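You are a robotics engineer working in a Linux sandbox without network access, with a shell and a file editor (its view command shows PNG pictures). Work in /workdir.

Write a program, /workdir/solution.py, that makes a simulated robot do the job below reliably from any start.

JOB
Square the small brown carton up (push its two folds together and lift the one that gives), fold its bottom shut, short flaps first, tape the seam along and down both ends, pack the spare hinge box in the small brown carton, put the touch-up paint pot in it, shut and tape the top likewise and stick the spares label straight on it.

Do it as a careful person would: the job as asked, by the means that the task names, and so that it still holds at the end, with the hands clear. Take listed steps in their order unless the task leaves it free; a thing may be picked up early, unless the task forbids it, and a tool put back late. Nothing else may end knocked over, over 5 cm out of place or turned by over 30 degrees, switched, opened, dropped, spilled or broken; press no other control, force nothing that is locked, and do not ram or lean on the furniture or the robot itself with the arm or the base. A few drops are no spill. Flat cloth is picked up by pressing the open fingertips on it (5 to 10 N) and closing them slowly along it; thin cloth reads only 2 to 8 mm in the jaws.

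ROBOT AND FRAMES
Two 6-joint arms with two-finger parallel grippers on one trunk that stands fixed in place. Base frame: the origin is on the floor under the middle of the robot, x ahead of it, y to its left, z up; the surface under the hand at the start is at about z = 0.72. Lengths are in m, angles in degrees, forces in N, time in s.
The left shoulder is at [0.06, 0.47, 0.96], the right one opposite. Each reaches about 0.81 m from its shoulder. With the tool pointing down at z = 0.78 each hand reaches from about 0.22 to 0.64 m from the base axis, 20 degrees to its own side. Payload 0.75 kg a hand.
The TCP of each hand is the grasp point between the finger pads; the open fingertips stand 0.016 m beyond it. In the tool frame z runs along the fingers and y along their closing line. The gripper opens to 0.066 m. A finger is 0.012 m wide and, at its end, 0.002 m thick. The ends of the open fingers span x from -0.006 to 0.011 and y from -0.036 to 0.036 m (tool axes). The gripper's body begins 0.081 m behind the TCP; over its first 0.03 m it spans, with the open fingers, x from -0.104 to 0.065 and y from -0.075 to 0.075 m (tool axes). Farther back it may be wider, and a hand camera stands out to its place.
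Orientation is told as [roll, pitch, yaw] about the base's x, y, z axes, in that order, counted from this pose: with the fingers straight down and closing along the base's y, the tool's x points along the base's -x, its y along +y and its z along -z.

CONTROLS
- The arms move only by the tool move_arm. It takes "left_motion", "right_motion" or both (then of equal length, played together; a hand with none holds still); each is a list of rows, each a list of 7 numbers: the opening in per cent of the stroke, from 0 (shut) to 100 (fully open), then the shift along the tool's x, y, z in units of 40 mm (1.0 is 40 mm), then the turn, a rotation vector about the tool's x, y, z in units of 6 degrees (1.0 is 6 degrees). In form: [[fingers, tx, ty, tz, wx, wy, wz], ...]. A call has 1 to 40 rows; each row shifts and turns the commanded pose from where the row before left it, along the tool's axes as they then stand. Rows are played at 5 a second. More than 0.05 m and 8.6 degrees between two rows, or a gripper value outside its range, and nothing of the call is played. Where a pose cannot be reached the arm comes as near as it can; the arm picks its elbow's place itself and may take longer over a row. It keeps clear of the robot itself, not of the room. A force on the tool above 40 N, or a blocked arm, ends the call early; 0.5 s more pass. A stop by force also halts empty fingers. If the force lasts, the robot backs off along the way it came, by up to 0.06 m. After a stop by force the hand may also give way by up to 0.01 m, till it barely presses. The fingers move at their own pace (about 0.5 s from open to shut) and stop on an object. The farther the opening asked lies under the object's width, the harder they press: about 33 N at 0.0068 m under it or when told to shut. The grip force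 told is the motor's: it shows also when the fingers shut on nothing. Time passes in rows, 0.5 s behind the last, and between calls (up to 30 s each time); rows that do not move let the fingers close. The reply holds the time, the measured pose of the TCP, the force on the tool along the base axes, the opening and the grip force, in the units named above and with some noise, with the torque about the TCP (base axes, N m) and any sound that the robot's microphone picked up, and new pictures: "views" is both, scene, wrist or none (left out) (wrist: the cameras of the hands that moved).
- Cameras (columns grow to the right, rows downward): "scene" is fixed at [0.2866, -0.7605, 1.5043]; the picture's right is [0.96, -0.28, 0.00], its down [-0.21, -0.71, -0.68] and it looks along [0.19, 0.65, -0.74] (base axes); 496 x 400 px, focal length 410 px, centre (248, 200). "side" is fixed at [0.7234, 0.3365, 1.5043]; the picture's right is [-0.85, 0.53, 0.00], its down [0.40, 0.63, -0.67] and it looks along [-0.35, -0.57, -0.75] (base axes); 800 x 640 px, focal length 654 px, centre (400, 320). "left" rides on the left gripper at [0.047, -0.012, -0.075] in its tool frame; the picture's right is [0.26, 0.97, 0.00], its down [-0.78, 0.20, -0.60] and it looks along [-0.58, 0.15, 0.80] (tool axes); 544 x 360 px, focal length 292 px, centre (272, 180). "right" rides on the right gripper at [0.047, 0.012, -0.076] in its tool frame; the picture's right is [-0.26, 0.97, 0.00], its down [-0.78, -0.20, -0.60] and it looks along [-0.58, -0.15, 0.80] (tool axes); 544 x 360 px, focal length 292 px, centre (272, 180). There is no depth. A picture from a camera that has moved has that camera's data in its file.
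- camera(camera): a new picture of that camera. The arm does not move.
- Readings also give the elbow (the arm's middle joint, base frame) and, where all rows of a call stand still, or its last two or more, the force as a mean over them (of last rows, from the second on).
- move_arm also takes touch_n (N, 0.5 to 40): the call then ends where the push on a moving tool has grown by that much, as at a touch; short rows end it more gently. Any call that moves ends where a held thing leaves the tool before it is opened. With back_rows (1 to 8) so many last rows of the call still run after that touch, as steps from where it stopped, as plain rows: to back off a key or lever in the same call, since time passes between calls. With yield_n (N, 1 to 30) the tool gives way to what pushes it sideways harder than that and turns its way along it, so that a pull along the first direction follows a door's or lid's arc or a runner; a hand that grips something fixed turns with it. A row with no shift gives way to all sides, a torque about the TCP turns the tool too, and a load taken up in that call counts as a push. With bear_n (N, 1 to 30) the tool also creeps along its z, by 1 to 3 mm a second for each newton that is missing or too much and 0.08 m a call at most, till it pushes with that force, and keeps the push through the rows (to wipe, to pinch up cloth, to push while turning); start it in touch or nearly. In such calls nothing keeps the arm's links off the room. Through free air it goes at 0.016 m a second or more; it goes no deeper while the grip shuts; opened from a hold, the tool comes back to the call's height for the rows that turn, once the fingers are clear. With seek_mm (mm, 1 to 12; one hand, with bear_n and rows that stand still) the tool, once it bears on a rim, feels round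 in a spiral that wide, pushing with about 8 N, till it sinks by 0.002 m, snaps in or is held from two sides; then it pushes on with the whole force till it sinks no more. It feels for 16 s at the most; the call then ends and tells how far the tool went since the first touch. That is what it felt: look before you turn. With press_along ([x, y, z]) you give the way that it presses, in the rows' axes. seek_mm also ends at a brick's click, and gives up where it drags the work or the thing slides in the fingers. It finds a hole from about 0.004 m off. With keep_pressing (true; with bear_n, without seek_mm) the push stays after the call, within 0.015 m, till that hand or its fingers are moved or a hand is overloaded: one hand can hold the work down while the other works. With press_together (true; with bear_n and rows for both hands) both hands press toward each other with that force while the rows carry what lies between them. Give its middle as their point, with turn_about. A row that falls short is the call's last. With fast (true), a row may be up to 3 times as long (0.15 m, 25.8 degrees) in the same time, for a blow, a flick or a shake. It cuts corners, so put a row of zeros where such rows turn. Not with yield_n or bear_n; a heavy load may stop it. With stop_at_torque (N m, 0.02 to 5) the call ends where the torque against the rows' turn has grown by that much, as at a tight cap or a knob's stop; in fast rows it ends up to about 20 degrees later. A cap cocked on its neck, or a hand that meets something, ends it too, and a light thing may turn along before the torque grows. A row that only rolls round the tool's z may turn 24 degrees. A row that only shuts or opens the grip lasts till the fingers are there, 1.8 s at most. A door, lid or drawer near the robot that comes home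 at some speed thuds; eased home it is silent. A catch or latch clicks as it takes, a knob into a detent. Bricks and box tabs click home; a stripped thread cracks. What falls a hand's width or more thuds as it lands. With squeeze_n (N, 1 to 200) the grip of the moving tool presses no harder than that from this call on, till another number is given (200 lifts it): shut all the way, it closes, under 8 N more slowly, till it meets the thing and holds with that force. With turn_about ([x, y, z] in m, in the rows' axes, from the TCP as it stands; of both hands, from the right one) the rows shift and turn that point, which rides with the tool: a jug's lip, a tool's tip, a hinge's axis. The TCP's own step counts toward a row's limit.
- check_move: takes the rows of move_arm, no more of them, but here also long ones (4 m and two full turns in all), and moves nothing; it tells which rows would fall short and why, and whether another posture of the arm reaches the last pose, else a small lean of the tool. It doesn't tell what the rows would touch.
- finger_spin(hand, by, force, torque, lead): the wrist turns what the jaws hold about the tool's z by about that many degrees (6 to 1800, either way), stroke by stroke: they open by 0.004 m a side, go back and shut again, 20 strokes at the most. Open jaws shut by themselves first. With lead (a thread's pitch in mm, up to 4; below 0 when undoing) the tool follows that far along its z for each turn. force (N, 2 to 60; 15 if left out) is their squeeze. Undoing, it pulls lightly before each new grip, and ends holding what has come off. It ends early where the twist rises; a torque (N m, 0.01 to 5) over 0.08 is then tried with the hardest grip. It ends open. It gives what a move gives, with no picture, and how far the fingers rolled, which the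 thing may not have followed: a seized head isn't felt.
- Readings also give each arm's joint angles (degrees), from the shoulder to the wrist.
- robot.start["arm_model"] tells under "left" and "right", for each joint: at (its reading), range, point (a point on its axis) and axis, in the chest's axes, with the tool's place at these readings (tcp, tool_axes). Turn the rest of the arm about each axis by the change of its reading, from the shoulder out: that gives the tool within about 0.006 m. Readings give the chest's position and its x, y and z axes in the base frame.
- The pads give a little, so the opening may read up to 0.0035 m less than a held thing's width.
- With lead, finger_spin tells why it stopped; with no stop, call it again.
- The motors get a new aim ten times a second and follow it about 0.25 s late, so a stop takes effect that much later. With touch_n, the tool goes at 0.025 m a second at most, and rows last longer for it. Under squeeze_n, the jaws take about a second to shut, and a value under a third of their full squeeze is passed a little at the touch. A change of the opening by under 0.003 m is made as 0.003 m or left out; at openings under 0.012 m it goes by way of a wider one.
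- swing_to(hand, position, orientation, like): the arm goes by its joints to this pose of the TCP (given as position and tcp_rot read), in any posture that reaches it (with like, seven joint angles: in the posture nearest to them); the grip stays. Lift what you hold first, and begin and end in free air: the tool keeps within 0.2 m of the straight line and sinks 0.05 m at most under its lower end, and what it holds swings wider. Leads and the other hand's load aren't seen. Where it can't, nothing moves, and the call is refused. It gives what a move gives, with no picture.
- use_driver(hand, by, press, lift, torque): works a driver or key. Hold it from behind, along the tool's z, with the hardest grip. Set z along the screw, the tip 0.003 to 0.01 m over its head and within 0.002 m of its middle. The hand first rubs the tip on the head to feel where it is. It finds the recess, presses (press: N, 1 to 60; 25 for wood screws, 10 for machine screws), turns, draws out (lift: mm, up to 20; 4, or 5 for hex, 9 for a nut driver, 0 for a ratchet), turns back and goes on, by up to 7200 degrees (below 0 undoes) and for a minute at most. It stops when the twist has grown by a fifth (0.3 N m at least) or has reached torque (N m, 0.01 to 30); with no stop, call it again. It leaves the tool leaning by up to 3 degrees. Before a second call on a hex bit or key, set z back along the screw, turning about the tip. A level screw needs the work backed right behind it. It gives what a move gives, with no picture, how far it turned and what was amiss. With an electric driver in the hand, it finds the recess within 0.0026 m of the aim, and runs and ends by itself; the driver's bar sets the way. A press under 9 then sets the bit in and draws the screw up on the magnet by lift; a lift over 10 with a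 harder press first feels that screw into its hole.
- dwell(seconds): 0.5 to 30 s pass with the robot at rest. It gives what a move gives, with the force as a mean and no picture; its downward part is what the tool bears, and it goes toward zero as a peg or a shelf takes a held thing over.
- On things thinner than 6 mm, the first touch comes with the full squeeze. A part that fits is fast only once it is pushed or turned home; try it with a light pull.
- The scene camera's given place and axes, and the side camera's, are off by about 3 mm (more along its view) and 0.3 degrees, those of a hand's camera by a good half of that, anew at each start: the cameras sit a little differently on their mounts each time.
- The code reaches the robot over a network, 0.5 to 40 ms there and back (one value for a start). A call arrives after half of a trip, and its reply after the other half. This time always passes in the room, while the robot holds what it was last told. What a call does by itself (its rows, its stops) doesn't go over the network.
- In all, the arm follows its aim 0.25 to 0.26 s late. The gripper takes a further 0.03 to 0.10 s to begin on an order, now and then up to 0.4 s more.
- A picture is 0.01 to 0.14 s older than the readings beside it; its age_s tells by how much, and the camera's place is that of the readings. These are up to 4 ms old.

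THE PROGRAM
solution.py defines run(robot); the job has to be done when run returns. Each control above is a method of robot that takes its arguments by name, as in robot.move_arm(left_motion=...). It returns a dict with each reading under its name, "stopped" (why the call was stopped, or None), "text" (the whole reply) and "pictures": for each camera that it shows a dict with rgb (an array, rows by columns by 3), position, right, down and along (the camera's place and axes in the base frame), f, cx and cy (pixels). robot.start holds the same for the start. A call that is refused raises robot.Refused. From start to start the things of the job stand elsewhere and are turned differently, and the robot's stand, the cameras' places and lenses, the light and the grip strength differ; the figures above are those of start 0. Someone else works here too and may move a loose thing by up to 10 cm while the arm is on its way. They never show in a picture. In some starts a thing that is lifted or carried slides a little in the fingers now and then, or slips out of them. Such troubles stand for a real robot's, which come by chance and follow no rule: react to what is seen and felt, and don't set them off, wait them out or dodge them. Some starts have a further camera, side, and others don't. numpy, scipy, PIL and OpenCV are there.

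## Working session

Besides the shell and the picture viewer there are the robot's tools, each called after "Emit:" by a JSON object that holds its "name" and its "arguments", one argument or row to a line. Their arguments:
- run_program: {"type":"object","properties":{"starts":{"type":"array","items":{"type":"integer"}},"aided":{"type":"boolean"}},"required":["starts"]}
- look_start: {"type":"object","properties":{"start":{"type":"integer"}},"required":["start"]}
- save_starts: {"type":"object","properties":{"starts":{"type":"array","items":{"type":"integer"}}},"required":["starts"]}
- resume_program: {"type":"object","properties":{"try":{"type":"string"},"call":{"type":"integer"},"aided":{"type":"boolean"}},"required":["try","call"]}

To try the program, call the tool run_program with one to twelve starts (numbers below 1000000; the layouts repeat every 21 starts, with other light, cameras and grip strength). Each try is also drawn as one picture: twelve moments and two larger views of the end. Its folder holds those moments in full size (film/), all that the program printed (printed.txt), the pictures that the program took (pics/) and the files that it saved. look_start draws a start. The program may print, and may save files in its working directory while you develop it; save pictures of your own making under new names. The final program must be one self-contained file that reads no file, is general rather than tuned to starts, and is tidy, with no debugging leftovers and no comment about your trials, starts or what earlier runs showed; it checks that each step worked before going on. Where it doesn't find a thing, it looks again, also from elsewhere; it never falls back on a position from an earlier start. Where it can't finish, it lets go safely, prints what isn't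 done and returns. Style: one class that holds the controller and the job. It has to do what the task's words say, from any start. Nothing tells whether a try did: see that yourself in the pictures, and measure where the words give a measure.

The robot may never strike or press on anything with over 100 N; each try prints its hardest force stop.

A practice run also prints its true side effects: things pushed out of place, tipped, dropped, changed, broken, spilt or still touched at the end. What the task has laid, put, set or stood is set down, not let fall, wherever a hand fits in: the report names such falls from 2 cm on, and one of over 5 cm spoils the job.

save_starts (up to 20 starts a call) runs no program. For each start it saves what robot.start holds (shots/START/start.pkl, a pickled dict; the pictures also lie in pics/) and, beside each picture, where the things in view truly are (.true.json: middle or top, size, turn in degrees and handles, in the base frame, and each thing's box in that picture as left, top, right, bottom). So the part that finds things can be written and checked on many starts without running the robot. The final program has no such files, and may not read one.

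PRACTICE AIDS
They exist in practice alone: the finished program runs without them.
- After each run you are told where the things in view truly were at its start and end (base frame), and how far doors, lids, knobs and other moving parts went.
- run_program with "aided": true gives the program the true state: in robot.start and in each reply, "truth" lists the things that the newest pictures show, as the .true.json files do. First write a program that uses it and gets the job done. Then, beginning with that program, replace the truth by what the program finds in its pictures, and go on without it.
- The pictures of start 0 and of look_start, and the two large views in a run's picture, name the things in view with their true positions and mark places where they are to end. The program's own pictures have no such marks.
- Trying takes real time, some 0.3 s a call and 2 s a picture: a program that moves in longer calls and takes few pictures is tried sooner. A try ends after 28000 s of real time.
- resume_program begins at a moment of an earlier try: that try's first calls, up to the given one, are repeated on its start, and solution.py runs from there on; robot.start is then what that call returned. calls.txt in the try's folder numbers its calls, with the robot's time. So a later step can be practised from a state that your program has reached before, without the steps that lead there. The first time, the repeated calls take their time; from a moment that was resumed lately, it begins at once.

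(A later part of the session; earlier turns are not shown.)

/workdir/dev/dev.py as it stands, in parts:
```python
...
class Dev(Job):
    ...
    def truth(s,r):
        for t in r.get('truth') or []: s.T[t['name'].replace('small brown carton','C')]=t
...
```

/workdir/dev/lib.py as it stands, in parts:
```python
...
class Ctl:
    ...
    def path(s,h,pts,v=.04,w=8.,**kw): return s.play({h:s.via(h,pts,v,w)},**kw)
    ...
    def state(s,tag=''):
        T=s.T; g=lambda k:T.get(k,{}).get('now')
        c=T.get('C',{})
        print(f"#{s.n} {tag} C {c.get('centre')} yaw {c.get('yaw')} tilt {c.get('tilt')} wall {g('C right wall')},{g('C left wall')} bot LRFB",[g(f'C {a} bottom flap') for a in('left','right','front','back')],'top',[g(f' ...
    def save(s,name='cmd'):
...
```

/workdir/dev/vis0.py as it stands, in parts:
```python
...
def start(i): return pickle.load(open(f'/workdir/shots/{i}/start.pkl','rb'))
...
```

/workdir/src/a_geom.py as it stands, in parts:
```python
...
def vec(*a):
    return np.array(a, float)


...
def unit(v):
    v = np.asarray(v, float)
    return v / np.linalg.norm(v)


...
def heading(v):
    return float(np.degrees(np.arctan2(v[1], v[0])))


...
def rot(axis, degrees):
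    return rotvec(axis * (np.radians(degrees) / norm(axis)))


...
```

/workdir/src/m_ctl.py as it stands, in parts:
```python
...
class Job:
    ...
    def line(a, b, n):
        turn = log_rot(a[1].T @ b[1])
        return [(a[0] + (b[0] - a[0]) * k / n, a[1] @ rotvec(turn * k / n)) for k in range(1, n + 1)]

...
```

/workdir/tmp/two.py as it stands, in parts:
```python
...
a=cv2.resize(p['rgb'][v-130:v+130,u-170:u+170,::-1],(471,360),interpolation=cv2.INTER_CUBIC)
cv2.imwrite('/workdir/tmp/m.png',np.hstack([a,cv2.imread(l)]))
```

```bash
cd /workdir && for f in sq e9 e17 e18 e35 e36 e37 e38; do echo "### $f"; cat dev/$f.py; done; ls runs | tr '\n' ' '
```

```text
### sq
def tall(c):
    o,Rc=cframe(c)
    P=lambda x,y,z:o+Rc@vec(x,y,z)
    L=lambda y,z,t=40:tip(P(-.02,y,z),Rc@rot(Z,20)@frame([0,-sind(t),-cosd(t)],x=[-1,0,0]),y=.002)
    Rt=lambda y,z,t=8:tip(P(-.01,y,z),Rc@frame([0,sind(t),-cosd(t)],x=[0,-1,0]),x=-.005)
    LF,RF=.123,-.292
    def push(F,a=0): return {'left':L(0,0)[1].T@Rc@vec(0,-F*cosd(a),-F*sind(a))}
    c.swing(left=[L(LF+.012,.12),L(LF,0),L(-.04,.24,45)],right=Rt(RF-.012,.12),grip={'left':SHUT,'right':OPEN})
    c.move(left=L(LF+.01,.015),right=Rt(RF-.012,.015)); c.settle(*HANDS)
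    c.move(.2,left=L(LF+.01,-.002),right=Rt(RF-.01,.006)); brief(c,'planted')
    o=o+Rc@vec(0,.01,0)
    c.move(.2,right=Rt(RF,.006),press={'right':vec(-4,0,0)},rest=2); brief(c,'push')
    c.move(.2,left=L(LF,-.001),right=Rt(RF,.006),press=dict(push(7),right=vec(-7,0,0)),rest=2); c.move(.15,left=L(LF,.025),rest=1); brief(c,'lift')
    for F in(10,13,16,19,22):
        c.play({'left':[c.goal['left']],'right':[c.goal['right']]},press=dict(push(F,3),right=Rt(0,0)[1].T@Rc@vec(0,F,0)),rest=3); brief(c,F)
        if c.T['C left wall']['now']>4: break
    else: return False
    c.pic('side')
    def arc(a,s=0):
        t=np.interp(a,[10,40,90,135],[40,45,48,52]); r=np.interp(a,[10,40,90],[.24,.228,.215])
        return L(-.12+s+r*cosd(a)+.0035*sind(a),r*sind(a)-.0035*cosd(a)+.003,t)
    c.move(.3,left=[arc(a) for a in(12,18)],press=dict(push(3,15),right=vec(-3,0,0)),rest=1); brief(c,18)
    c.move(.4,left=[arc(a) for a in(28,40)],press={h:np.zeros(3) for h in HANDS}); brief(c,40)
    c.move(.3,right=Rt(RF,.012,10)); brief(c,'unplant')
    s=.14
    c.move(.4,left=[arc(40+50*k/4,s*k/4) for k in(1,2,3,4)],right=[Rt(RF+s*k/4,.012+.005*k,10+9*k) for k in(1,2,3,4)]); brief(c,90); c.pic('side')
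    c.move(.8,right=[Rt(RF+s-.04,.05,45),Rt(RF+s-.2,.2,20)])
    for a in(105,120,135):
        c.move(.4,left=[arc(a-7,s),arc(a,s)]); brief(c,a)
    c.pic('side')
    for a in(120,105,90):
        c.move(.4,left=[arc(a+7,s),arc(a,s)]); brief(c,a)
    c.move(.6,left=arc(80,s)); c.shift('left',vec(0,.03,.05)); brief(c,'free')
    return True
### e9
def experiment(c):
    o,Rc=cframe(c); P=lambda x,y,z:o+Rc@vec(x,y,z)
    RL=lambda t:Rc@frame([0,-sind(t),-cosd(t)],x=[-1,0,0])
    RR=lambda t:Rc@frame([0,sind(t),-cosd(t)],x=[-1,0,0])
    L=lambda y,z,t=35:tip(P(-.01,y,z),RL(t))
    Rt=lambda y,z,t=12,f=0:tip(P(-.01,y,z),RR(t),y=f)
    c.swing(left=L(.15,.12,15),right=Rt(-.31,.12),grip={'left':SHUT,'right':SHUT})
    c.move(left=L(.14,.015,15),right=Rt(-.31,.015)); c.settle('left','right')
    c.move(.3,left=L(.135,.007,15),right=Rt(-.305,.005))
    c.move(.2,left=L(.117,.007,15),right=Rt(-.283,.005)); brief(c,'touch')
    o=o+vec(-.05,-.03,0); Rc=np.eye(3)
    c.move(.4,left=L(.117,.007,15),right=Rt(-.283,.005)); brief(c,'moved')
    c.move(.4,left=L(.135,.012),right=Rt(-.295,.005)); o,Rc=cframe(c)
    c.move(.3,left=L(.125,.008)); c.settle('left'); c.move(.2,left=L(.125,-.001)); brief(c,'planted')
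    c.move(.3,right=[Rt(-.272,.005),Rt(-.272,.03)]); brief(c,'lift')
    for d in(.008,.016,.024,.032,.04):
        c.move(.2,right=Rt(-.272+d,.03+d/2)); brief(c,d)
        if c.T['C left wall']['now']>6: break
    else: return
    def V(a,r,t,f=0): return Rt(-.12-r*cosd(a)-.002*sind(a),r*sind(a),t,f)
    o=cframe(c)[0]; c.move(.4,right=[V(a,.158,12) for a in(30,45,60,70)]); brief(c,70)
    c.move(.4,right=[V(a,.16,12) for a in(60,45,30,15)]+[Rt(-.31,.03)]); brief(c,'back')
    c.move(.6,right=[Rt(-.345,.06,12),Rt(-.32,.02,30,-.034)],grip={'right':OPEN}); brief(c,'open')
    for a,r,t,tl,s in((15,.16,30,35,0),(30,.15,30,35,0),(60,.14,30,35,0),(80,.13,45,40,0),(90,.125,45,42,0)):
        c.move(.4,left=L(.122,.006,tl),right=V(a,r,t,-.034)); brief(c,a)
    c.pic('side')
    top=lambda a,dz:tip(P(0,-.12-.17*cosd(a)+.033/sind(a/2)-.002,.17*sind(a)+.004+dz),RR((180-a)/2-(a-90)*.12),y=.034)
    c.move(.3,right=top(90,-.008)); brief(c,'press')
    c.shift('left',vec(0,.04,.06)); c.swing(left=(vec(.3,.3,1.05),DOWN)); brief(c,'left away')
    if c.T['C left wall']['now']<70: return
    for far in(120,135,150):
        c.move(.4,right=[top(a,-.006) for a in np.linspace(90,far,5)[1:]]); brief(c,far)
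        for a in np.arange(far-15,89,-15):
            c.move(.4,right=top(a,-.002)); brief(c,f'  back {a}')
            if c.T['C left wall']['now']>a+12: break
        if c.T['C left wall']['now']>102: break
    c.pic('side')
### e17
def experiment(c):
    m,ex,ey,ez=cpose(c)
    g=m+ey*.012
    P=pinch_poses(g,ex,.1235,ez,8,(-1,-1)); A=pinch_poses(g,ex,.15,ez,8,(-1,-1))
    up=lambda P,d:{h:(p+Z*d,R) for h,(p,R) in P.items()}
    yaw=heading(ex)-90
    W=[up(P,.05)]+[carried(P,m,m+vec(-.04,-.04,.11),rot(Z,-yaw*min(1,a/30))@rot(ex,a)) for a in(15,30,40,44,48,55,65,90)]
    c.swing(**{h:[up(A,.12)[h],A[h],P[h]]+[w[h] for w in W] for h in HANDS},grip={'left':OPEN,'right':OPEN})
    c.move(**A); c.settle(*HANDS); c.move(.3,**P)
    hold(c,P,ex,8); rel(c,'held')
    for w in W:
        c.move(.4,**w); rel(c,'roll')
        if abs(c.T['C left wall']['now']-89)>20: break
### e18
def experiment(c):
    m,ex,ey,ez=cpose(c); P={h:c.aim(h) for h in HANDS}
    E=carried(P,m,vec(.35,-.05,.856),np.eye(3))
    c.move(.4,**E); c.move(.3,**{h:(p+Y*s*.03,R) for s,(h,(p,R)) in zip((1,-1),E.items())},press={h:np.zeros(3) for h in HANDS}); c.state('down')
    c.move(**{h:(p+vec(0,s*.08,.2),R) for s,(h,(p,R)) in zip((1,-1),E.items())})
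    m,a=standing(c); o=vec(m[0],m[1],.72); b=np.cross(Z,a)
    G={'left':(o-a*.1215+b*.0+Z*.25,frame(-Z*cosd(10)-b*sind(10),x=-b)),'right':(o+a*.1215-b*.02+Z*.25,frame(-Z*cosd(30)+b*sind(30),x=-b))}
    turn=-heading(a); end=vec(.39,-.05,.72)
    W=[carried(G,o,o+(end-o)*f+Z*.008,rot(Z,turn*f)) for f in np.linspace(0,1,7)]+[carried(G,o,end,rot(Z,turn))]
    back=lambda P,d:{h:(p-R[:,2]*d,R) for h,(p,R) in P.items()}
    U={h:(p+Z*.05,rot(b,-20*(h=='left'))@R) for h,(p,R) in G.items()}
    c.swing(**{h:[U[h],G[h]]+[w[h] for w in W] for h in HANDS},grip={'left':OPEN,'right':OPEN})
    c.move(.6,**G); c.settle(*HANDS); c.fingers(SHUT,SHUT); c.state('grip'); c.pic('side')
    c.move(.5,**{h:[w[h] for w in W] for h in HANDS}); c.state('turned'); c.fingers(OPEN,OPEN); c.state('open')
    c.move(.6,**back(W[-1],.06)); c.swing(left=(vec(.3,.25,1.05),DOWN))
    m,a=standing(c); print(m,a); o=vec(m[0],m[1],.72); b=np.cross(Z,a)
    def F(s,ang,r=.05):
        R=frame(-Z*cosd(10)+b*sind(10),x=-b)
        return tip(o+Z*(.183+r*cosd(ang))+s*a*(.12-r*sind(ang))+(s*a*cosd(ang)+Z*sind(ang))*.005,R)
    c.swing(right=[(F(-1,-20)[0]+Z*.06,F(-1,0)[1]),F(-1,-20),F(-1,130)],grip={'right':SHUT})
    c.move(.6,right=F(-1,-20,.06))
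    for t in(45,90,110,130,145):
        c.move(.5,right=[F(-1,t-20),F(-1,t-10),F(-1,t)]); c.state(t)
        if t>=90:
            c.move(.5,right=[F(-1,t-20),F(-1,t-45),F(-1,t-70)]); c.state('  released')
    c.pic('side')
### e35
def experiment(c):
    c.__dict__.pop('planned',None)
    short_flap(c,'left',.100); regrip(c,'left',.104); short_flap(c,'right',.100)
    long_flaps4(c,.104); c.pic('side')
    pick_gun(c); gun_true(c)
    o,a,b=stand(c); c.t=-a; gun_setup(c); top=c.top=.8255; r=.013
    c.blocks['carton']=block(o+Z*.053,(.245,.175,.106),heading(a))
    P=lambda s,z:o*vec(1,1,0)+a*s+Z*z; far=.1235
    c.travel(right=[gtool(c,P(far+.04,top+.02),gunR(-a,90)),gtool(c,P(far+.03,top-.04),gunR(-a,104)),gtool(c,P(0,top+r),gunR(-a,75)),gtool(c,P(-far-r,top-.05),gunR(-a,35))],speed=.8)
    gun_go(c,[(P(far+.03,top-.04),104)],0*Z,.5,'pre'); c.settle('right'); gun_true(c); gun_setup(c); c.rep('right'); c.pic('left')
    tape_pass(c,top)
    c.travel(right=vec(15,-5,110,*c.goal['right'][3:])); c.pic('side')
### e36
def experiment(c):
    gun_true(c); put_gun(c,vec(.434,-.557,.749),-1); c.travel(right=vec(15,-5,110,0,70,0))
    L=c.T['spares label']; p=vec(*L['centre']); u=rot(Z,L['yaw'])@X; v=rot(Z,L['yaw'])@Y; print(L,c.T['label feeder'])
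    c.blocks['feeder']=block(vec(*c.T['label feeder']['centre']),(.12,.14,.08),L['yaw'])
    for eye in(p-v*.17+Z*.12,p+u*.17-v*.05+Z*.03,p-v*.2+Z*.0+u*.02):
        try: c.travel(left=spy(c,'left',eye,p-v*.03,.745),grip={'left':OPEN}); c.pic('left')
        except RuntimeError as e: print(e)
    c.pic('side')
### e37
def experiment(c):
    c.travel(right=spy(c,'right',vec(.45,-.2,.93),vec(.78,-.185,.84),.86)); c.pic('right'); c.travel(right=vec(15,-5,110,0,70,0))
    take_label(c)
### e38
def experiment(c):
    c.__dict__.pop('planned',None); put_label(c)
002_start0 003_start14 004_start10 005_start10 006_start10 007_start10 008_start10 008_start16 009_start10 010_start10 011_start10 012_start10 013_start10 014_start10 015_start10 016_start10 017_start10 018_start10 019_start10 020_start10 021_start10 022_start10 023_start10 024_start10 025_start10 026_start5 027_start10 028_start10 029_start10 030_start10 031_start10 032_start10 033_start10 034_start10 035_start10 036_start10 037_start10 038_start10 039_start10 040_start10 041_start10 042_start10 043_start10 044_start10 045_start10 046_start10 047_start10 048_start10 049_start10 050_start10 051_start10 052_start10 053_start10 054_start10 055_start10 056_start10 057_start10 058_start10 059_start10 060_start10 061_start10 062_start10 063_start10 064_start10 065_start10 
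```

```bash
cd /workdir && cat runs/018_start10/printed.txt | cut -c1-170; echo; cat runs/019_start10/printed.txt | cut -c1-170; cat dev/e10.py; echo; cat runs/031_start10/printed.txt | cut -c1-170; ls runs/018_start10 runs/018_start10/film; cat dev/vis0.py
```

```text
#33 touch C[0.42, -0.006, 0.722] yaw-85.0 tilt0 wall 2.0 L[2. 0. 3.][-5.  6.  3.] R[ 3. -1.  3.][-7. -4.  4.]
#34 moved C[0.401, -0.022, 0.722] yaw-79.0 tilt0 wall 2.0 L[6. 4. 2.][ 8. -6. -2.] R[3. 2. 3.][ 6.  2. -6.]
#37 planted C[0.397, -0.022, 0.722] yaw-78.0 tilt0 wall 2.0 L[-1. -1.  3.][-3.  3.  4.] R[2. 1. 3.][ 5.  2. -6.]
#38 lift C[0.408, -0.012, 0.729] yaw-71.0 tilt2 wall 2.0 L[1. 0. 2.][-4.  6.  8.] R[  6. -14.  -1.][ 1. -4.  0.]
#39 0.008 C[0.408, -0.012, 0.73] yaw-71.0 tilt3 wall 2.0 L[1. 0. 2.][-4.  6.  8.] R[  8. -21.  -1.][ 1. -8. -6.]
#40 0.016 C[0.409, -0.012, 0.731] yaw-70.0 tilt3 wall 2.0 L[1. 0. 2.][-4.  7. 10.] R[ 12. -28.  -1.][  2. -10.  -6.]
#41 0.024 C[0.409, -0.012, 0.732] yaw-70.0 tilt4 wall 2.0 L[1. 0. 2.][-4.  6.  9.] R[ 16. -35.  -1.][  2. -12.  -5.]
#42 0.032 C[0.41, -0.011, 0.734] yaw-70.0 tilt4 wall 2.0 L[1. 0. 2.][-6.  8. 10.] R[ 19. -42.  -1.][  3. -15.  -5.]
#43 0.04 C[0.41, -0.011, 0.723] yaw-69.0 tilt1 wall 16.2 L[1. 0. 2.][-5.  8.  9.] R[ 21. -46.   1.][  3. -15.  -3.]
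#44 70 C[0.421, -0.009, 0.724] yaw-64.0 tilt1 wall 68.0 L[1. 0. 2.][-4.  6.  6.] R[ 13. -17.  10.][ -5. -10.   8.]
#45 back C[0.412, -0.011, 0.723] yaw-69.0 tilt1 wall 13.9 L[1. 0. 2.][-4.  6.  9.] R[1. 2. 2.][ 2. -0.  4.]
#46 open C[0.412, -0.011, 0.724] yaw-69.0 tilt1 wall 15.1 L[1. 0. 2.][-4.  6.  8.] R[-1.  3.  3.][-2. -1.  2.]
#47 15 C[0.418, -0.007, 0.723] yaw-70.0 tilt0 wall 18.0 L[-0. -0. -0.][ 2.  0. -6.] R[ 0. -4. -1.][ 6. -0. -5.]
#48 30 C[0.419, -0.007, 0.723] yaw-70.0 tilt1 wall 33.1 L[ 0. -0.  1.][ 1. -1. -6.] R[ 4. -6. -1.][ 1. -2. -5.]
#49 60 C[0.423, -0.006, 0.725] yaw-70.0 tilt1 wall 57.8 L[3. 1. 1.][ 3.  0. -7.] R[  7. -10.   0.][ 0. -4. -3.]
#50 80 C[0.423, -0.005, 0.724] yaw-67.0 tilt1 wall 80.4 L[-1.  1. -0.][0. 2. 2.] R[ 6. -7.  1.][ 3. -2.  4.]
#51 90 C[0.427, -0.001, 0.723] yaw-67.0 tilt1 wall 88.2 L[ 1.  5. -2.][2. 1. 0.] R[ 9. -8.  6.][-6. -7.  6.]
#53 press C[0.431, 0.002, 0.723] yaw-65.0 tilt1 wall 89.8 L[ 2.  6. -2.][ 2.  3. -1.] R[ 5. -3. 12.][ -9. -10.  12.]
#55 left away C[0.432, 0.003, 0.722] yaw-65.0 tilt0 wall 89.3 L[-1. -0.  4.][ 0. -1. -4.] R[ 5. -2. 12.][-6. -5. 11.]
#56 120 C[0.437, 0.011, 0.722] yaw-67.0 tilt0 wall 119.7 L[-0.  0.  5.][ 2. -2. -5.] R[-7.  8. 10.][-9. -5.  6.]
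#57   back 105 C[0.437, 0.011, 0.722] yaw-67.0 tilt0 wall 103.7 L[-0.  0.  6.][ 1. -2. -3.] R[1. 3. 7.][9. 6. 3.]
#58   back 90 C[0.437, 0.011, 0.724] yaw-67.0 tilt2 wall 89.3 L[-1.  0.  6.][ 1. -2. -2.] R[ 4. -1.  7.][9. 4. 0.]
#59 135 C[0.449, 0.001, 0.722] yaw-62.0 tilt0 wall 135.0 L[-0.  0.  6.][ 2. -1. -3.] R[ 3. -2. 10.][-11. -14.   8.]
#60   back 120 C[0.447, -0.004, 0.722] yaw-62.0 tilt1 wall 125.1 L[-0.  0.  6.][ 2. -1. -3.] R[ 1. -1. -1.][11. 10. -2.]
#61   back 105 C[0.447, -0.005, 0.723] yaw-63.0 tilt1 wall 112.2 L[-0.  0.  7.][ 2. -1. -2.] R[ 2.  1. -0.][10.  7. -1.]
#62   back 90 C[0.446, -0.005, 0.725] yaw-63.0 tilt4 wall 99.6 L[-0. -0.  7.][ 2. -1. -2.] R[2. 2. 5.][8. 6. 0.]
#63 STOP stopped in row 16 (right hand): the force on the tool passed its limit at 40 N (the readin
#63 150 C[0.425, 0.02, 0.722] yaw-74.0 tilt0 wall 135.0 L[-0. -0.  8.][-2.  1. -1.] R[-0.  0. -0.][6. 8. 4.]
#64   back 135 C[0.432, -0.006, 0.722] yaw-74.0 tilt0 wall 135.0 L[-0. -0.  8.][-1.  1. -1.] R[0. 6. 6.][12. 12.  0.]
#65   back 120 C[0.433, -0.011, 0.722] yaw-73.0 tilt0 wall 122.3 L[-0.  0.  8.][-1.  2. -1.] R[1. 2. 3.][11. 10. -0.]
#66   back 105 C[0.433, -0.011, 0.722] yaw-73.0 tilt0 wall 108.9 L[-0.  0.  8.][-1.  1. -0.] R[2. 2. 3.][10.  8. -3.]
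#67   back 90 C[0.432, -0.011, 0.722] yaw-73.0 tilt1 wall 95.3 L[-0.  0.  8.][-1.  1. -1.] R[2. 1. 6.][ 9.  5. -1.]

#68 rel C[0.432, -0.011, 0.722] yaw-73.0 tilt0 wall 88.0 L[-0. -0.  8.][-1.  1. -1.] R[-1.  1.  2.][10.  5. -4.]
#69 rel C[0.432, -0.011, 0.722] yaw-73.0 tilt0 wall 87.7 L[-0. -0.  8.][-1.  0. -1.] R[ 0. -1.  2.][10.  4. -3.]
#70 1s C[0.432, -0.011, 0.722] yaw-73.0 tilt0 wall 87.7 L[-0. -0.  8.][-1.  0. -1.] R[-0. -1.  2.][ 9.  4. -3.]
#71 20s C[0.432, -0.011, 0.722] yaw-73.0 tilt0 wall 87.7 L[ 0. -0.  8.][0. 1. 0.] R[-2. -2.  4.][ 4.  2. -2.]
#71  C[0.432, -0.011, 0.722] yaw -73.0 tilt 0 wall 88 botLRFB 0 1 1 1 top 0 0 0 0
def experiment(c):
    p=vec(.36,-.10,.88); out=[]
    c.swing(left=spy(c,'left',p+vec(0,.21,.05),p+Z*.05),right=(p,DOWN))
    for grip,yaw in((0,0),(0,90),(100,90)):
        c.swing(right=(p,rot(Z,yaw)@DOWN),grip={'right':grip},rest=4)
        v=c.look('left'); pp,R=c.pose('right'); ax=R[:,0] if yaw==0 else R[:,1]
        a=np.arange(-.12,.12,.0005); b=np.arange(-.2,.04,.0005)
        G=pp+a[None,:,None]*ax+b[:,None,None]*R[:,2]
        uv=project(v,G).astype(np.float32); im=cv2.remap(v['rgb'],uv[...,0],uv[...,1],cv2.INTER_CUBIC)
        im=(255*(im/255.)**.6).astype(np.uint8)
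        for k in range(0,481,40):
            im[::4,min(k,479)]=(255,255,0) if k==240 else (0,255,0); im[min(k,479),::4]=(255,255,0) if k==400 else (0,255,0)
        out.append(im)
    cv2.imwrite('prof.png',np.hstack(out)[:,:,::-1])
    # self-collision map of the left arm
    for yaw in(0,-25,-50):
      for z in(.85,.89,.93):
        c.swing(left=(vec(.36,.12,.95),frame([cosd(yaw),sind(yaw),-.01],y=-Z)),right=(vec(.35,-.42,1.0),DOWN)) if z==.85 else 0
        p0,R0=c.command['left']; res=[]
        for y in(.12,.05,-.02):
            for x in np.arange(.36,.15,-.02):
                d=R0.T@(vec(x,y,z)-p0)/.04
                r=c.robot.check_move(left_motion=[[100,*d,0,0,0]])
                if 'short' in r['text']: break
            res.append(round(x,2))
        print(yaw,z,res,r['text'][:150])

#32 planted C[0.42, -0.015, 0.722] yaw-85.0 tilt0 wall 2.0 L[ 1. -1.  2.][-7.  7. 10.] R[-1. -2.  1.][-5. -2.  4.]
#33 push C[0.421, -0.007, 0.722] yaw-85.0 tilt0 wall 2.0 L[ 3. -0.  2.][-5.  6.  9.] R[3. 1. 4.][-7. -7.  2.]
#35 lift C[0.418, -0.008, 0.737] yaw-84.0 tilt4 wall 2.0 L[-2. -2. -1.][ 5.  4. -9.] R[5. 1. 4.][-2. -8.  2.]
#36 10 C[0.418, -0.008, 0.737] yaw-84.0 tilt5 wall 3.6 L[-2. -2.  0.][ 4.  7. -9.] R[4. 2. 4.][ -5. -13.   1.]
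#37 13 C[0.419, -0.008, 0.736] yaw-85.0 tilt5 wall 5.1 L[-1. -3.  1.][ 5. 11. -5.] R[4. 2. 4.][ -6. -19.   2.]
#39 18 C[0.422, -0.007, 0.758] yaw-86.0 tilt10 wall 4.6 L[  4.  13. -12.][ 0. 11. -8.] R[2. 6. 4.][ -6. -17.   3.]
#40 40 C[0.44, -0.025, 0.798] yaw-89.0 tilt39 wall 39.3 L[25. 21.  8.][-1. 13.  4.] R[ 3. 10.  5.][ -1. -11.   2.]
#41 unplant C[0.425, -0.042, 0.799] yaw-85.0 tilt39 wall 38.2 L[4. 3. 8.][-4.  5. -0.] R[ 3. -3.  1.][ 8.  1. -4.]
#42 90 C[0.431, 0.006, 0.843] yaw-87.0 tilt85 wall 84.6 L[14.  4. 23.][-4.  8. 14.] R[ 13. -20.   2.][ -6. -12.   5.]
#45 105 C[0.433, -0.026, 0.842] yaw93.0 tilt100 wall 100.2 L[ 1. -7. 27.][-3.  4. 13.] R[-3. -1.  2.][ 2.  0. -5.]
#46 120 C[0.436, -0.131, 0.829] yaw-70.0 tilt62 wall 62.0 L[ 0.  1. -2.][-6.  8.  2.] R[-3. -1.  2.][ 2. -0. -5.]
#47 135 C[0.446, -0.147, 0.834] yaw-70.0 tilt68 wall 67.7 L[ 2.  2. -1.][-7. 10.  1.] R[-3. -1.  3.][ 1.  0. -6.]
#49 120 C[0.441, -0.133, 0.826] yaw-70.0 tilt60 wall 59.6 L[ -5.  -1. -11.][  7. -10.  -5.] R[-2. -1.  3.][ 3.  2. -5.]
#50 105 C[0.423, -0.075, 0.722] yaw-71.0 tilt0 wall 30.9 L[-3. -1. -6.][ 6. -8. -4.] R[-2. -1.  4.][ 2.  0. -3.]
#51 90 C[0.423, -0.075, 0.722] yaw-71.0 tilt0 wall 30.9 L[-3. -2. -4.][ 6. -8. -4.] R[-2. -1.  4.][ 2.  0. -4.]
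#53 free C[0.423, -0.075, 0.722] yaw-71.0 tilt0 wall 30.9 L[-2.  0. -5.][ 4. -3. -4.] R[-1. -1.  5.][ 2.  0. -3.]
runs/018_start10:
calls.txt
film
film.png
log.pkl
pics
printed.txt
solution.py
states.pkl

runs/018_start10/film:
00_27s.png
01_35s.png
02_40s.png
03_50s.png
04_55s.png
05_62s.png
06_68s.png
07_75s.png
08_81s.png
09_97s.png
10_103s.png
11_103s.png
import json,pickle,glob,numpy as np,cv2
def truth(i):
    T={}
    for f in glob.glob(f'/workdir/shots/{i}/pics/*.true.json'):
        for t in json.load(open(f))['things']: T[t['name'].replace('small brown carton','C')]=t
    return T
def start(i): return pickle.load(open(f'/workdir/shots/{i}/start.pkl','rb'))
def loadpic(path):
    p=json.load(open(path[:-4]+'.json')); p={k:(np.array(v) if isinstance(v,list) else v) for k,v in p.items()}
    p['rgb']=cv2.imread(path)[:,:,::-1].copy(); return p
def proj(p,P):
    d=np.asarray(P,float)-p['position']; z=d@p['along']
    return np.stack([p['cx']+p['f']*(d@p['right'])/z,p['cy']+p['f']*(d@p['down'])/z],-1)
def ray(p,u,v): 
    d=p['along']+p['right']*(u-p['cx'])/p['f']+p['down']*(v-p['cy'])/p['f']; return d/np.linalg.norm(d)
def hit(p,u,v,z):
    d=ray(p,u,v); return p['position']+d*(z-p['position'][2])/d[2]
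def rect(p,o,ex,ey,xr,yr,res):
    xs=np.arange(xr[0],xr[1],res); ys=np.arange(yr[1],yr[0],-res)
    G=np.asarray(o)+xs[None,:,None]*np.asarray(ex)+ys[:,None,None]*np.asarray(ey)
    uv=proj(p,G).astype(np.float32)-0.5
    return cv2.remap(p['rgb'],uv[...,0],uv[...,1],cv2.INTER_CUBIC)
```

View /workdir/start0/pics/000_side.png

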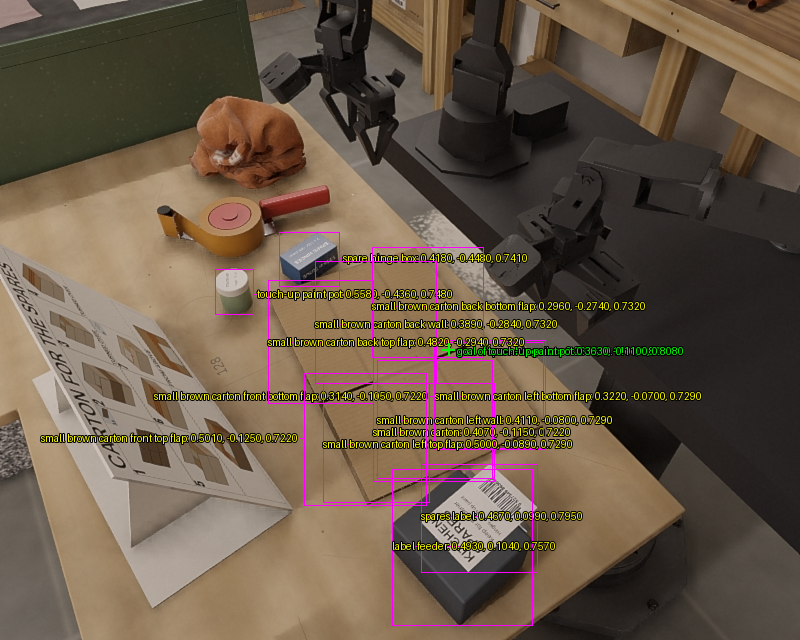

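```bash
cd /workdir && cat tmp/S.py; cat > tmp/plan.py <<'E'
exec(open('/workdir/tmp/S.py').read())
import sys; sys.path.insert(0,'/workdir/dev'); from vis0 import truth,start,loadpic,rect
ims=[]
for i in range(20):
    T=truth(i)
    if i==0: print([(k,v.get('size')) for k,v in T.items() if not k.startswith('C ')])
    C=T['C']; f=lambda k:T.get(k)
    print(i,'C',C['centre'][:2],C['yaw'],*[f"{n} {T[k]['centre'][:2]} {T[k].get('yaw')}" for n,k in(('box','spare hinge box'),('pot','touch-up paint pot'),('feed','label feeder'),('gun','red tape gun')) if k in T],*[f"leaf {v['centre'][:2]} {v.get('yaw')}" for k,v in T.items() if 'leaflet' in k or 'instr' in k])
E
python3 tmp/plan.py
```

```text
import importlib.util,numpy as np,glob,types,sys
np.set_printoptions(precision=3,suppress=True,linewidth=200)
sys.path.insert(0,'/workdir/dev')
exec(''.join(open(f).read() for f in sorted(glob.glob('/workdir/src/[a-y]_*.py'))))
[('C', [0.24, 0.101, 0.004]), ('spare hinge box', [0.085, 0.052, 0.042]), ('touch-up paint pot', [0.051, 0.051, 0.056]), ('spares label', [0.076, 0.114, 0.0]), ('label feeder', [0.12, 0.118, 0.075])]
0 C [0.407, -0.115] -96.0 box [0.418, -0.448] 14.0 pot [0.558, -0.436] -112.0 feed [0.493, 0.104] -81.0Traceback (most recent call last):
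  File "/workdir/tmp/plan.py", line 7, in <module>
    C=T['C']; f=lambda k:T.get(k)
      ~^^^^^
KeyError: 'C'
```

View /workdir/runs/018_start10/film.png

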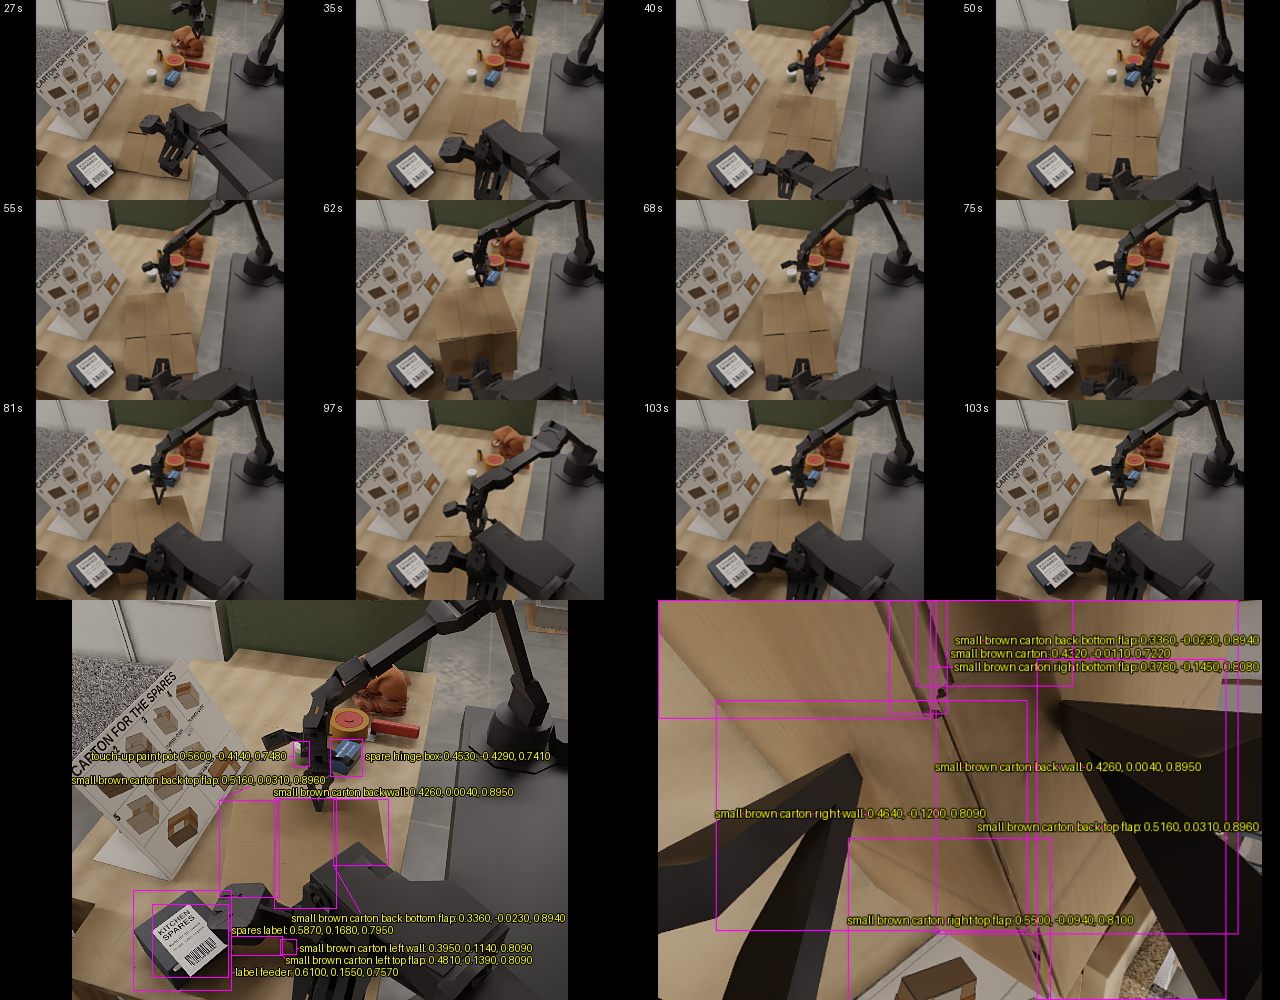

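```bash
cd /workdir && cat > tmp/plan.py <<'E'
exec(open('/workdir/tmp/S.py').read())
import json
from vis0 import truth,start,loadpic,rect
print(list(truth(1)))
print(json.load(open(glob.glob('/workdir/shots/1/pics/*scene.true.json')[0])).keys())
E
python3 tmp/plan.py; cat runs/065_start10/printed.txt | tail -5; ls runs/065_start10; ls tmp | tr '\n' ' '
```

```text
['spare hinge box', 'C inside', 'touch-up paint pot', 'spares label', 'C right top flap', 'C back top flap', 'C back wall', 'C left bottom flap', 'C left wall', 'C front bottom flap', 'C left top flap', 'C back bottom flap', 'C front top flap', 'carton leaflet', 'label feeder', 'red tape gun']
dict_keys(['time_s', 'things'])
#385 back [-67.  49.   7.] [22. 44.  7.] L [ 1. 45.  0.] 1 0 [0.824, 0.828] [360. -80.] -25
#387 back [-92.  49.  64.] [22. 44.  7.] L [ 1. 45.  0.] 1 0 [0.824, 0.827] [360. -80.] -25
#389 wiped [ 65. 438. 279.] [20. 43.  7.] L [ 0. 45.  0.] 0 0 [0.824, 0.827] [320. -60.] -22
#390 wiped [ -7. 431. 280.] [18. 44.  6.] L [-0. 45.  0.] 1 0 [0.824, 0.827] [382. -77.] -23
#392 end [-24. 435. 280.] [ 125. -275.  146.] L [ 0. 46.  0.] 0 0 [0.824, 0.827] [387. -84.] -24
calls.txt
film
film.png
log.pkl
pics
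printed.txt
solution.py
states.pkl
S.py cal1.py crop.py design.py fit.py fit2.py fit3.py fitk.py fk1.py fk2.py g.py g1.py gk.py k.py lag.py lagf.py lagq.py log.pkl m.png m1.png m2.png m3.png mast.py plan.py prof.png q.py states.pkl stiff.py t.py two.py v.py views_008_start10.pkl views_008_start16.pkl 
```

```bash
cd /workdir && cat > tmp/plan.py <<'E'
exec(open('/workdir/tmp/S.py').read())
import json
from vis0 import truth,start,loadpic,rect
T=truth(10)
for k in('carton leaflet','red tape gun','C inside','C back wall','C left wall','C right wall','spares label','label feeder','C'): print(k,T.get(k))
ims=[]
S=520
P=lambda p:(int((.32-p[1])*S*.55),int((.85-p[0])*S*.55))
def box(im,c,sx,sy,yaw,col):
    R=rot(Z,yaw)[:2,:2]; pts=[P(np.array(c[:2])+R@vec(a*sx/2,b*sy/2)) for a,b in((1,1),(1,-1),(-1,-1),(-1,1))]
    cv2.polylines(im,[np.int32(pts)],True,col,1,cv2.LINE_AA)
for i in range(20):
    T=truth(i); im=np.full((200,320,3),255,np.uint8)
    for x in np.arange(.2,.81,.1): cv2.line(im,P((x,.32)),P((x,-.8)),(230,230,230))
    for y in np.arange(-.7,.31,.1): cv2.line(im,P((.15,y)),P((.85,y)),(230,230,230) if abs(y)>.01 else (170,170,170))
    w=T['C back wall']; l=T['C left wall']; 
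    d=unit(vec(*l['centre'])-vec(*w['centre']))*vec(1,1,0); yaw=heading(d)-90; cen=vec(*w['centre'])+d*.085
    box(im,cen,.272,.41,yaw,(30,90,160))
    for k,col in(('spare hinge box',(200,80,0)),('touch-up paint pot',(0,160,0)),('label feeder',(60,60,60)),('spares label',(150,150,150)),('carton leaflet',(160,0,160)),('red tape gun',(0,0,220))):
        if k in T: t=T[k]; box(im,t['centre'],t['size'][0],t['size'][1],t.get('yaw',0),col)
    cv2.putText(im,str(i),(3,15),0,.5,(0,0,0)); cv2.rectangle(im,(0,0),(319,199),(0,0,0)); ims.append(im)
cv2.imwrite('/workdir/tmp/m.png',np.vstack([np.hstack(ims[r*4:r*4+4]) for r in range(5)]))
E
python3 tmp/plan.py
```

```text
carton leaflet {'name': 'carton leaflet', 'centre': [0.799, -0.185, 0.853], 'size': [0.42, 0.193, 0.265], 'yaw': -92.0, 'tilt': 0, 'foot_top_z': [0.72, 0.985], 'box': [0, 215, 222, 360]}
red tape gun {'name': 'red tape gun', 'centre': [0.434, -0.557, 0.749], 'size': [0.307, 0.125, 0.058], 'yaw': -1.0, 'tilt': 0, 'foot_top_z': [0.72, 0.778], 'handles': [[0.341, -0.572, 0.749]]}
C inside {'name': 'small brown carton inside', 'top': [0.375, -0.019, 0.808], 'size': [0.228, 0.158], 'yaw': -85.0}
C back wall {'name': 'small brown carton back wall', 'centre': [0.436, -0.184, 0.732], 'moves': 'turns', 'axis': [-1.0, -0.09, 0.0], 'pivot': [0.447, -0.303, 0.73], 'now': 178.0, 'shut_open': [90.0, 0.0], 'box': [0, 55, 180, 142]}
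C left wall {'name': 'small brown carton left wall', 'centre': [0.416, 0.02, 0.729], 'moves': 'turns', 'axis': [-1.0, -0.09, 0.0], 'pivot': [0.424, -0.064, 0.73], 'now': 2.0, 'shut_open': [90.0, 0.0], 'box': [173, 75, 302, 147]}
C right wall None
spares label {'name': 'spares label', 'centre': [0.587, 0.168, 0.795], 'size': [0.076, 0.114, 0.0], 'yaw': -119.0, 'tilt': 0, 'foot_top_z': [0.794, 0.796], 'box': [269, 211, 350, 268]}
label feeder None
C {'name': 'small brown carton', 'centre': [0.42, -0.015, 0.722], 'size': [0.24, 0.101, 0.004], 'yaw': -85.0, 'tilt': 0, 'foot_top_z': [0.72, 0.723]}
```

View /workdir/tmp/m.png

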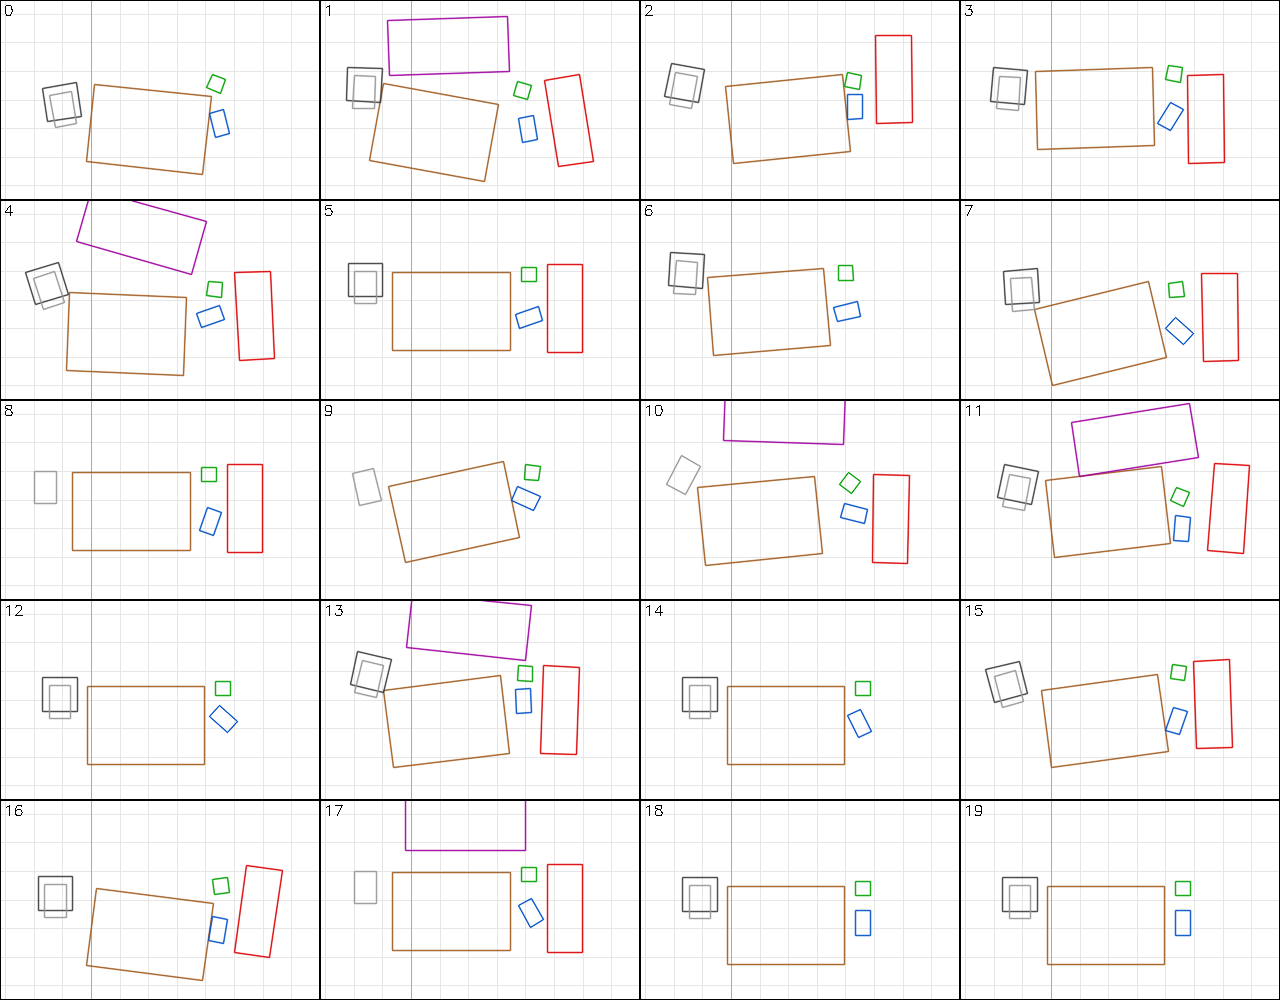

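```bash
cd /workdir && for d in runs/00[89]* runs/026* runs/05[3-9]* runs/06*; do echo $d $(stat -c %y $d/solution.py | cut -c12-19) $(stat -c %y $d/printed.txt | cut -c12-19) $(wc -l < $d/calls.txt) $(tail -1 $d/calls.txt | cut -c1-60) $(ls $d/pics | grep -c png); done; du -sh runs; df -h /workdir | tail -1; nproc; cat runs/026_start5/printed.txt | cut -c1-150 | head -20
```

```text
runs/008_start10 00:27:36 00:27:36 10 10 26.1 s move_arm 22
runs/008_start16 00:27:36 00:27:36 10 10 26.1 s move_arm 22
runs/009_start10 00:32:39 00:33:27 48 48 60.8 s camera 26
runs/026_start5 01:14:01 01:14:49 48 48 61.9 s move_arm 22
runs/053_start10 04:04:48 04:05:11 137 137 264.9 s move_arm 0
runs/054_start10 04:06:08 04:07:23 184 184 355.1 s camera 3
runs/055_start10 04:08:09 04:09:25 184 184 355.5 s camera 2
runs/056_start10 04:12:46 04:13:35 206 206 410.0 s move_arm 1
runs/057_start10 04:16:14 04:16:48 212 212 415.5 s camera 1
runs/058_start10 04:20:39 04:21:29 245 245 479.6 s camera 4
runs/059_start10 04:22:52 04:24:01 282 282 558.8 s move_arm 1
runs/060_start10 04:24:54 04:25:44 287 287 567.0 s move_arm 0
runs/061_start10 04:26:37 04:26:49 258 258 509.8 s move_arm 0
runs/062_start10 04:27:30 04:29:09 328 328 643.6 s camera 3
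runs/063_start10 04:30:03 04:31:56 343 343 687.8 s camera 5
runs/064_start10 04:33:44 04:34:22 368 368 710.8 s camera 10
runs/065_start10 04:35:59 04:36:42 393 393 747.6 s camera 5
404M	runs
/dev/vda        252G  1.9G   80G   3% /
2
cal 3401 [-0.9  0.1  0.2  2.3 -0.7 -0.1  0.8  1.7  0.1 -0.  -0.1 -0.1 -0.3 -0.2] [-1.2 -0.  -0.1  4.2 -1.9  2.6 -2.  -1.5 -0.1  0.1  0.1 -0.1 -0.7 -0.
#36 touch C[0.46, -0.057, 0.722] yaw-90.0 tilt0 wall 2.0 L[-5. -5.  1.][-10.  13.   4.] R[-0.  3.  2.][-7. -3.  1.]
#37 moved C[0.383, -0.044, 0.722] yaw-82.0 tilt0 wall 2.0 L[-1. -8.  2.][ 8. -9. -2.] R[5. 4. 2.][ 7.  2. -5.]
#43 STOP stopped in row 2 (left hand): the force on the tool passed its limit at 40 N (the readings
#43 planted C[0.387, -0.043, 0.722] yaw-83.0 tilt0 wall 2.0 L[ 0. -0.  0.][ 1. -2.  1.] R[-1. -2.  0.][-2. -0. -2.]
#44 push C[0.388, -0.042, 0.722] yaw-83.0 tilt0 wall 2.0 L[ 0. -0.  0.][ 1. -1.  1.] R[3. 2. 1.][-8. -9.  8.]
#45 lift C[0.389, -0.039, 0.729] yaw-84.0 tilt3 wall 2.0 L[3. 3. 0.][1. 1. 2.] R[ 1.  7. -1.][ 1. -4. -6.]
#46 12 C[0.389, -0.038, 0.722] yaw-84.0 tilt0 wall 2.0 L[4. 3. 1.][2. 0. 1.] R[-2. 20.  2.][ 2.  1. -5.]
#47 16 C[0.389, -0.038, 0.722] yaw-84.0 tilt0 wall 2.0 L[4. 3. 1.][2. 1. 0.] R[-5. 27.  2.][ 2.  1. -5.]
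#48 20 C[0.389, -0.038, 0.722] yaw-84.0 tilt0 wall 2.0 L[4. 3. 1.][1. 0. 0.] R[-7. 35.  3.][ 2.  0. -4.]ls: cannot access 'runs/053_start10/pics': No such file or directory
ls: cannot access 'runs/060_start10/pics': No such file or directory
ls: cannot access 'runs/061_start10/pics': No such file or directory
```

```bash
cd /workdir && grep -h TEXT runs/062*/printed.txt | head -5; grep -v TEXT runs/062*/printed.txt | tail -24 | cut -c1-110; python3 - <<'E'
import sys; sys.path.insert(0,'dev')
from vis0 import *
print([ (truth(i)['touch-up paint pot']['foot_top_z'],truth(i)['spare hinge box']['size']) for i in range(0,20,3)])
print([k for k in start(3) if k not in('pictures',)])
E
```

```text
#302 TEXT heard: rip
#303 TEXT heard: rip
#306 TEXT heard: rip
#307 TEXT heard: rip
#312 TEXT heard: rip
#294  gun ce[-0.  1. -0.] he[ 0.  2. -0.] roller[ 0.574 -0.592  0.833] low 0.802 F[-1. -2. -9.] T[0.03, 0.18, 
#297 pre 153 0 -40 | 155 6 -31 | 154 9 -30 b 104 F -11 -2 -4 C 367 -84 -26
#299  r p[ 0.573 -0.184  0.96 ] e[-0.  0. -1.] F[ 0.  0. -0.] q[ 14.  32.  77.  60.  54. -65.] o0.0217
#301 near 137 0 -40 | 136 0 -47 | 137 0 -48 b 104 F 14 3 -5 C 367 -84 -26
#302 wall 137 0 -40 | 130 -2 -45 | 137 -1 -49 b 103 F 12 0 -6 C 367 -84 -26
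#303 up 137 0 0 | 128 -4 -6 | 136 -2 -11 b 103 F 5 -1 -10 C 367 -84 -26
#304 corner 127 0 21 | 110 2 16 | 116 5 13 b 97 F 13 4 -4 C 367 -84 -26
#305 over 118 0 19 | 113 0 15 | 118 3 13 b 84 F 11 5 -4 C 367 -84 -26
#306 press 116 0 13 | 113 -1 13 | 118 2 11 b 78 F 7 3 10 C 367 -84 -26
#307 top 84 0 13 | 87 -5 13 | 92 -4 11 b 75 F 6 2 10 C 367 -84 -26
#312 top 40 1 13 | 43 -3 13 | 48 -1 11 b 75 F 6 2 12 C 367 -85 -26
#313 top 0 0 13 | 3 -4 13 | 8 -1 11 b 75 F 7 3 12 C 367 -85 -26
#314 top -40 0 13 | -34 -4 13 | -28 -3 11 b 71 F 3 2 9 C 367 -85 -26
#315 top -80 0 13 | -75 -3 8 | -61 -1 11 b 54 F 1 -6 5 C 367 -85 -26
#316 top -105 0 13 | -105 -1 6 | -95 1 10 b 41 F 1 -8 2 C 367 -85 -26
#317 edge -119 0 13 | -118 -1 5 | -106 2 12 b 32 F 1 -8 1 C 367 -85 -26
#318 beyond -138 0 -8 | -140 1 -10 | -135 1 -9 b 32 F 1 -8 0 C 367 -85 -26
#319 in -136 0 -10 | -138 1 -7 | -136 -1 -10 b 32 F -7 5 3 C 367 -85 -26
#320 down -138 1 -50 | -135 0 -44 | -137 -6 -51 b 34 F -8 2 6 C 368 -85 -26
#321 tilt44 -138 1 -50 | -131 -4 -47 | -135 -9 -54 b 44 F -7 12 -7 C 368 -85 -26
#322 tilt52 -138 1 -50 | -130 -3 -48 | -137 -8 -55 b 52 F -6 13 -6 C 368 -85 -26
#323 tilt60 -138 1 -50 | -133 -3 -47 | -141 -8 -53 b 60 F -6 11 -4 C 369 -85 -26
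#324 away -165 1 -40 | -160 -3 -40 | -169 -7 -46 b 58 F 2 -9 -2 C 369 -85 -26
#325 away -185 1 80 | -183 0 76 | -193 -3 69 b 62 F -1 1 -9 C 369 -85 -26
[([0.72, 0.776], [0.085, 0.052, 0.042]), ([0.72, 0.776], [0.085, 0.052, 0.042]), ([0.72, 0.776], [0.085, 0.052, 0.042]), ([0.72, 0.776], [0.085, 0.052, 0.042]), ([0.72, 0.776], [0.085, 0.052, 0.042]), ([0.72, 0.776], [0.085, 0.052, 0.042]), ([0.72, 0.776], [0.085, 0.052, 0.042])]
['stopped', 'text', 'time_s', 'left_position', 'left_tcp_rot', 'left_wrist_force', 'left_torque', 'left_opening', 'left_gripper_force', 'left_joint angles', 'left_elbow', 'right_position', 'right_tcp_rot', 'right_wrist_force', 'right_torque', 'right_opening', 'right_gripper_force', 'right_joint angles', 'right_elbow', 'chest position', 'chest axes', 'arm_model']
```

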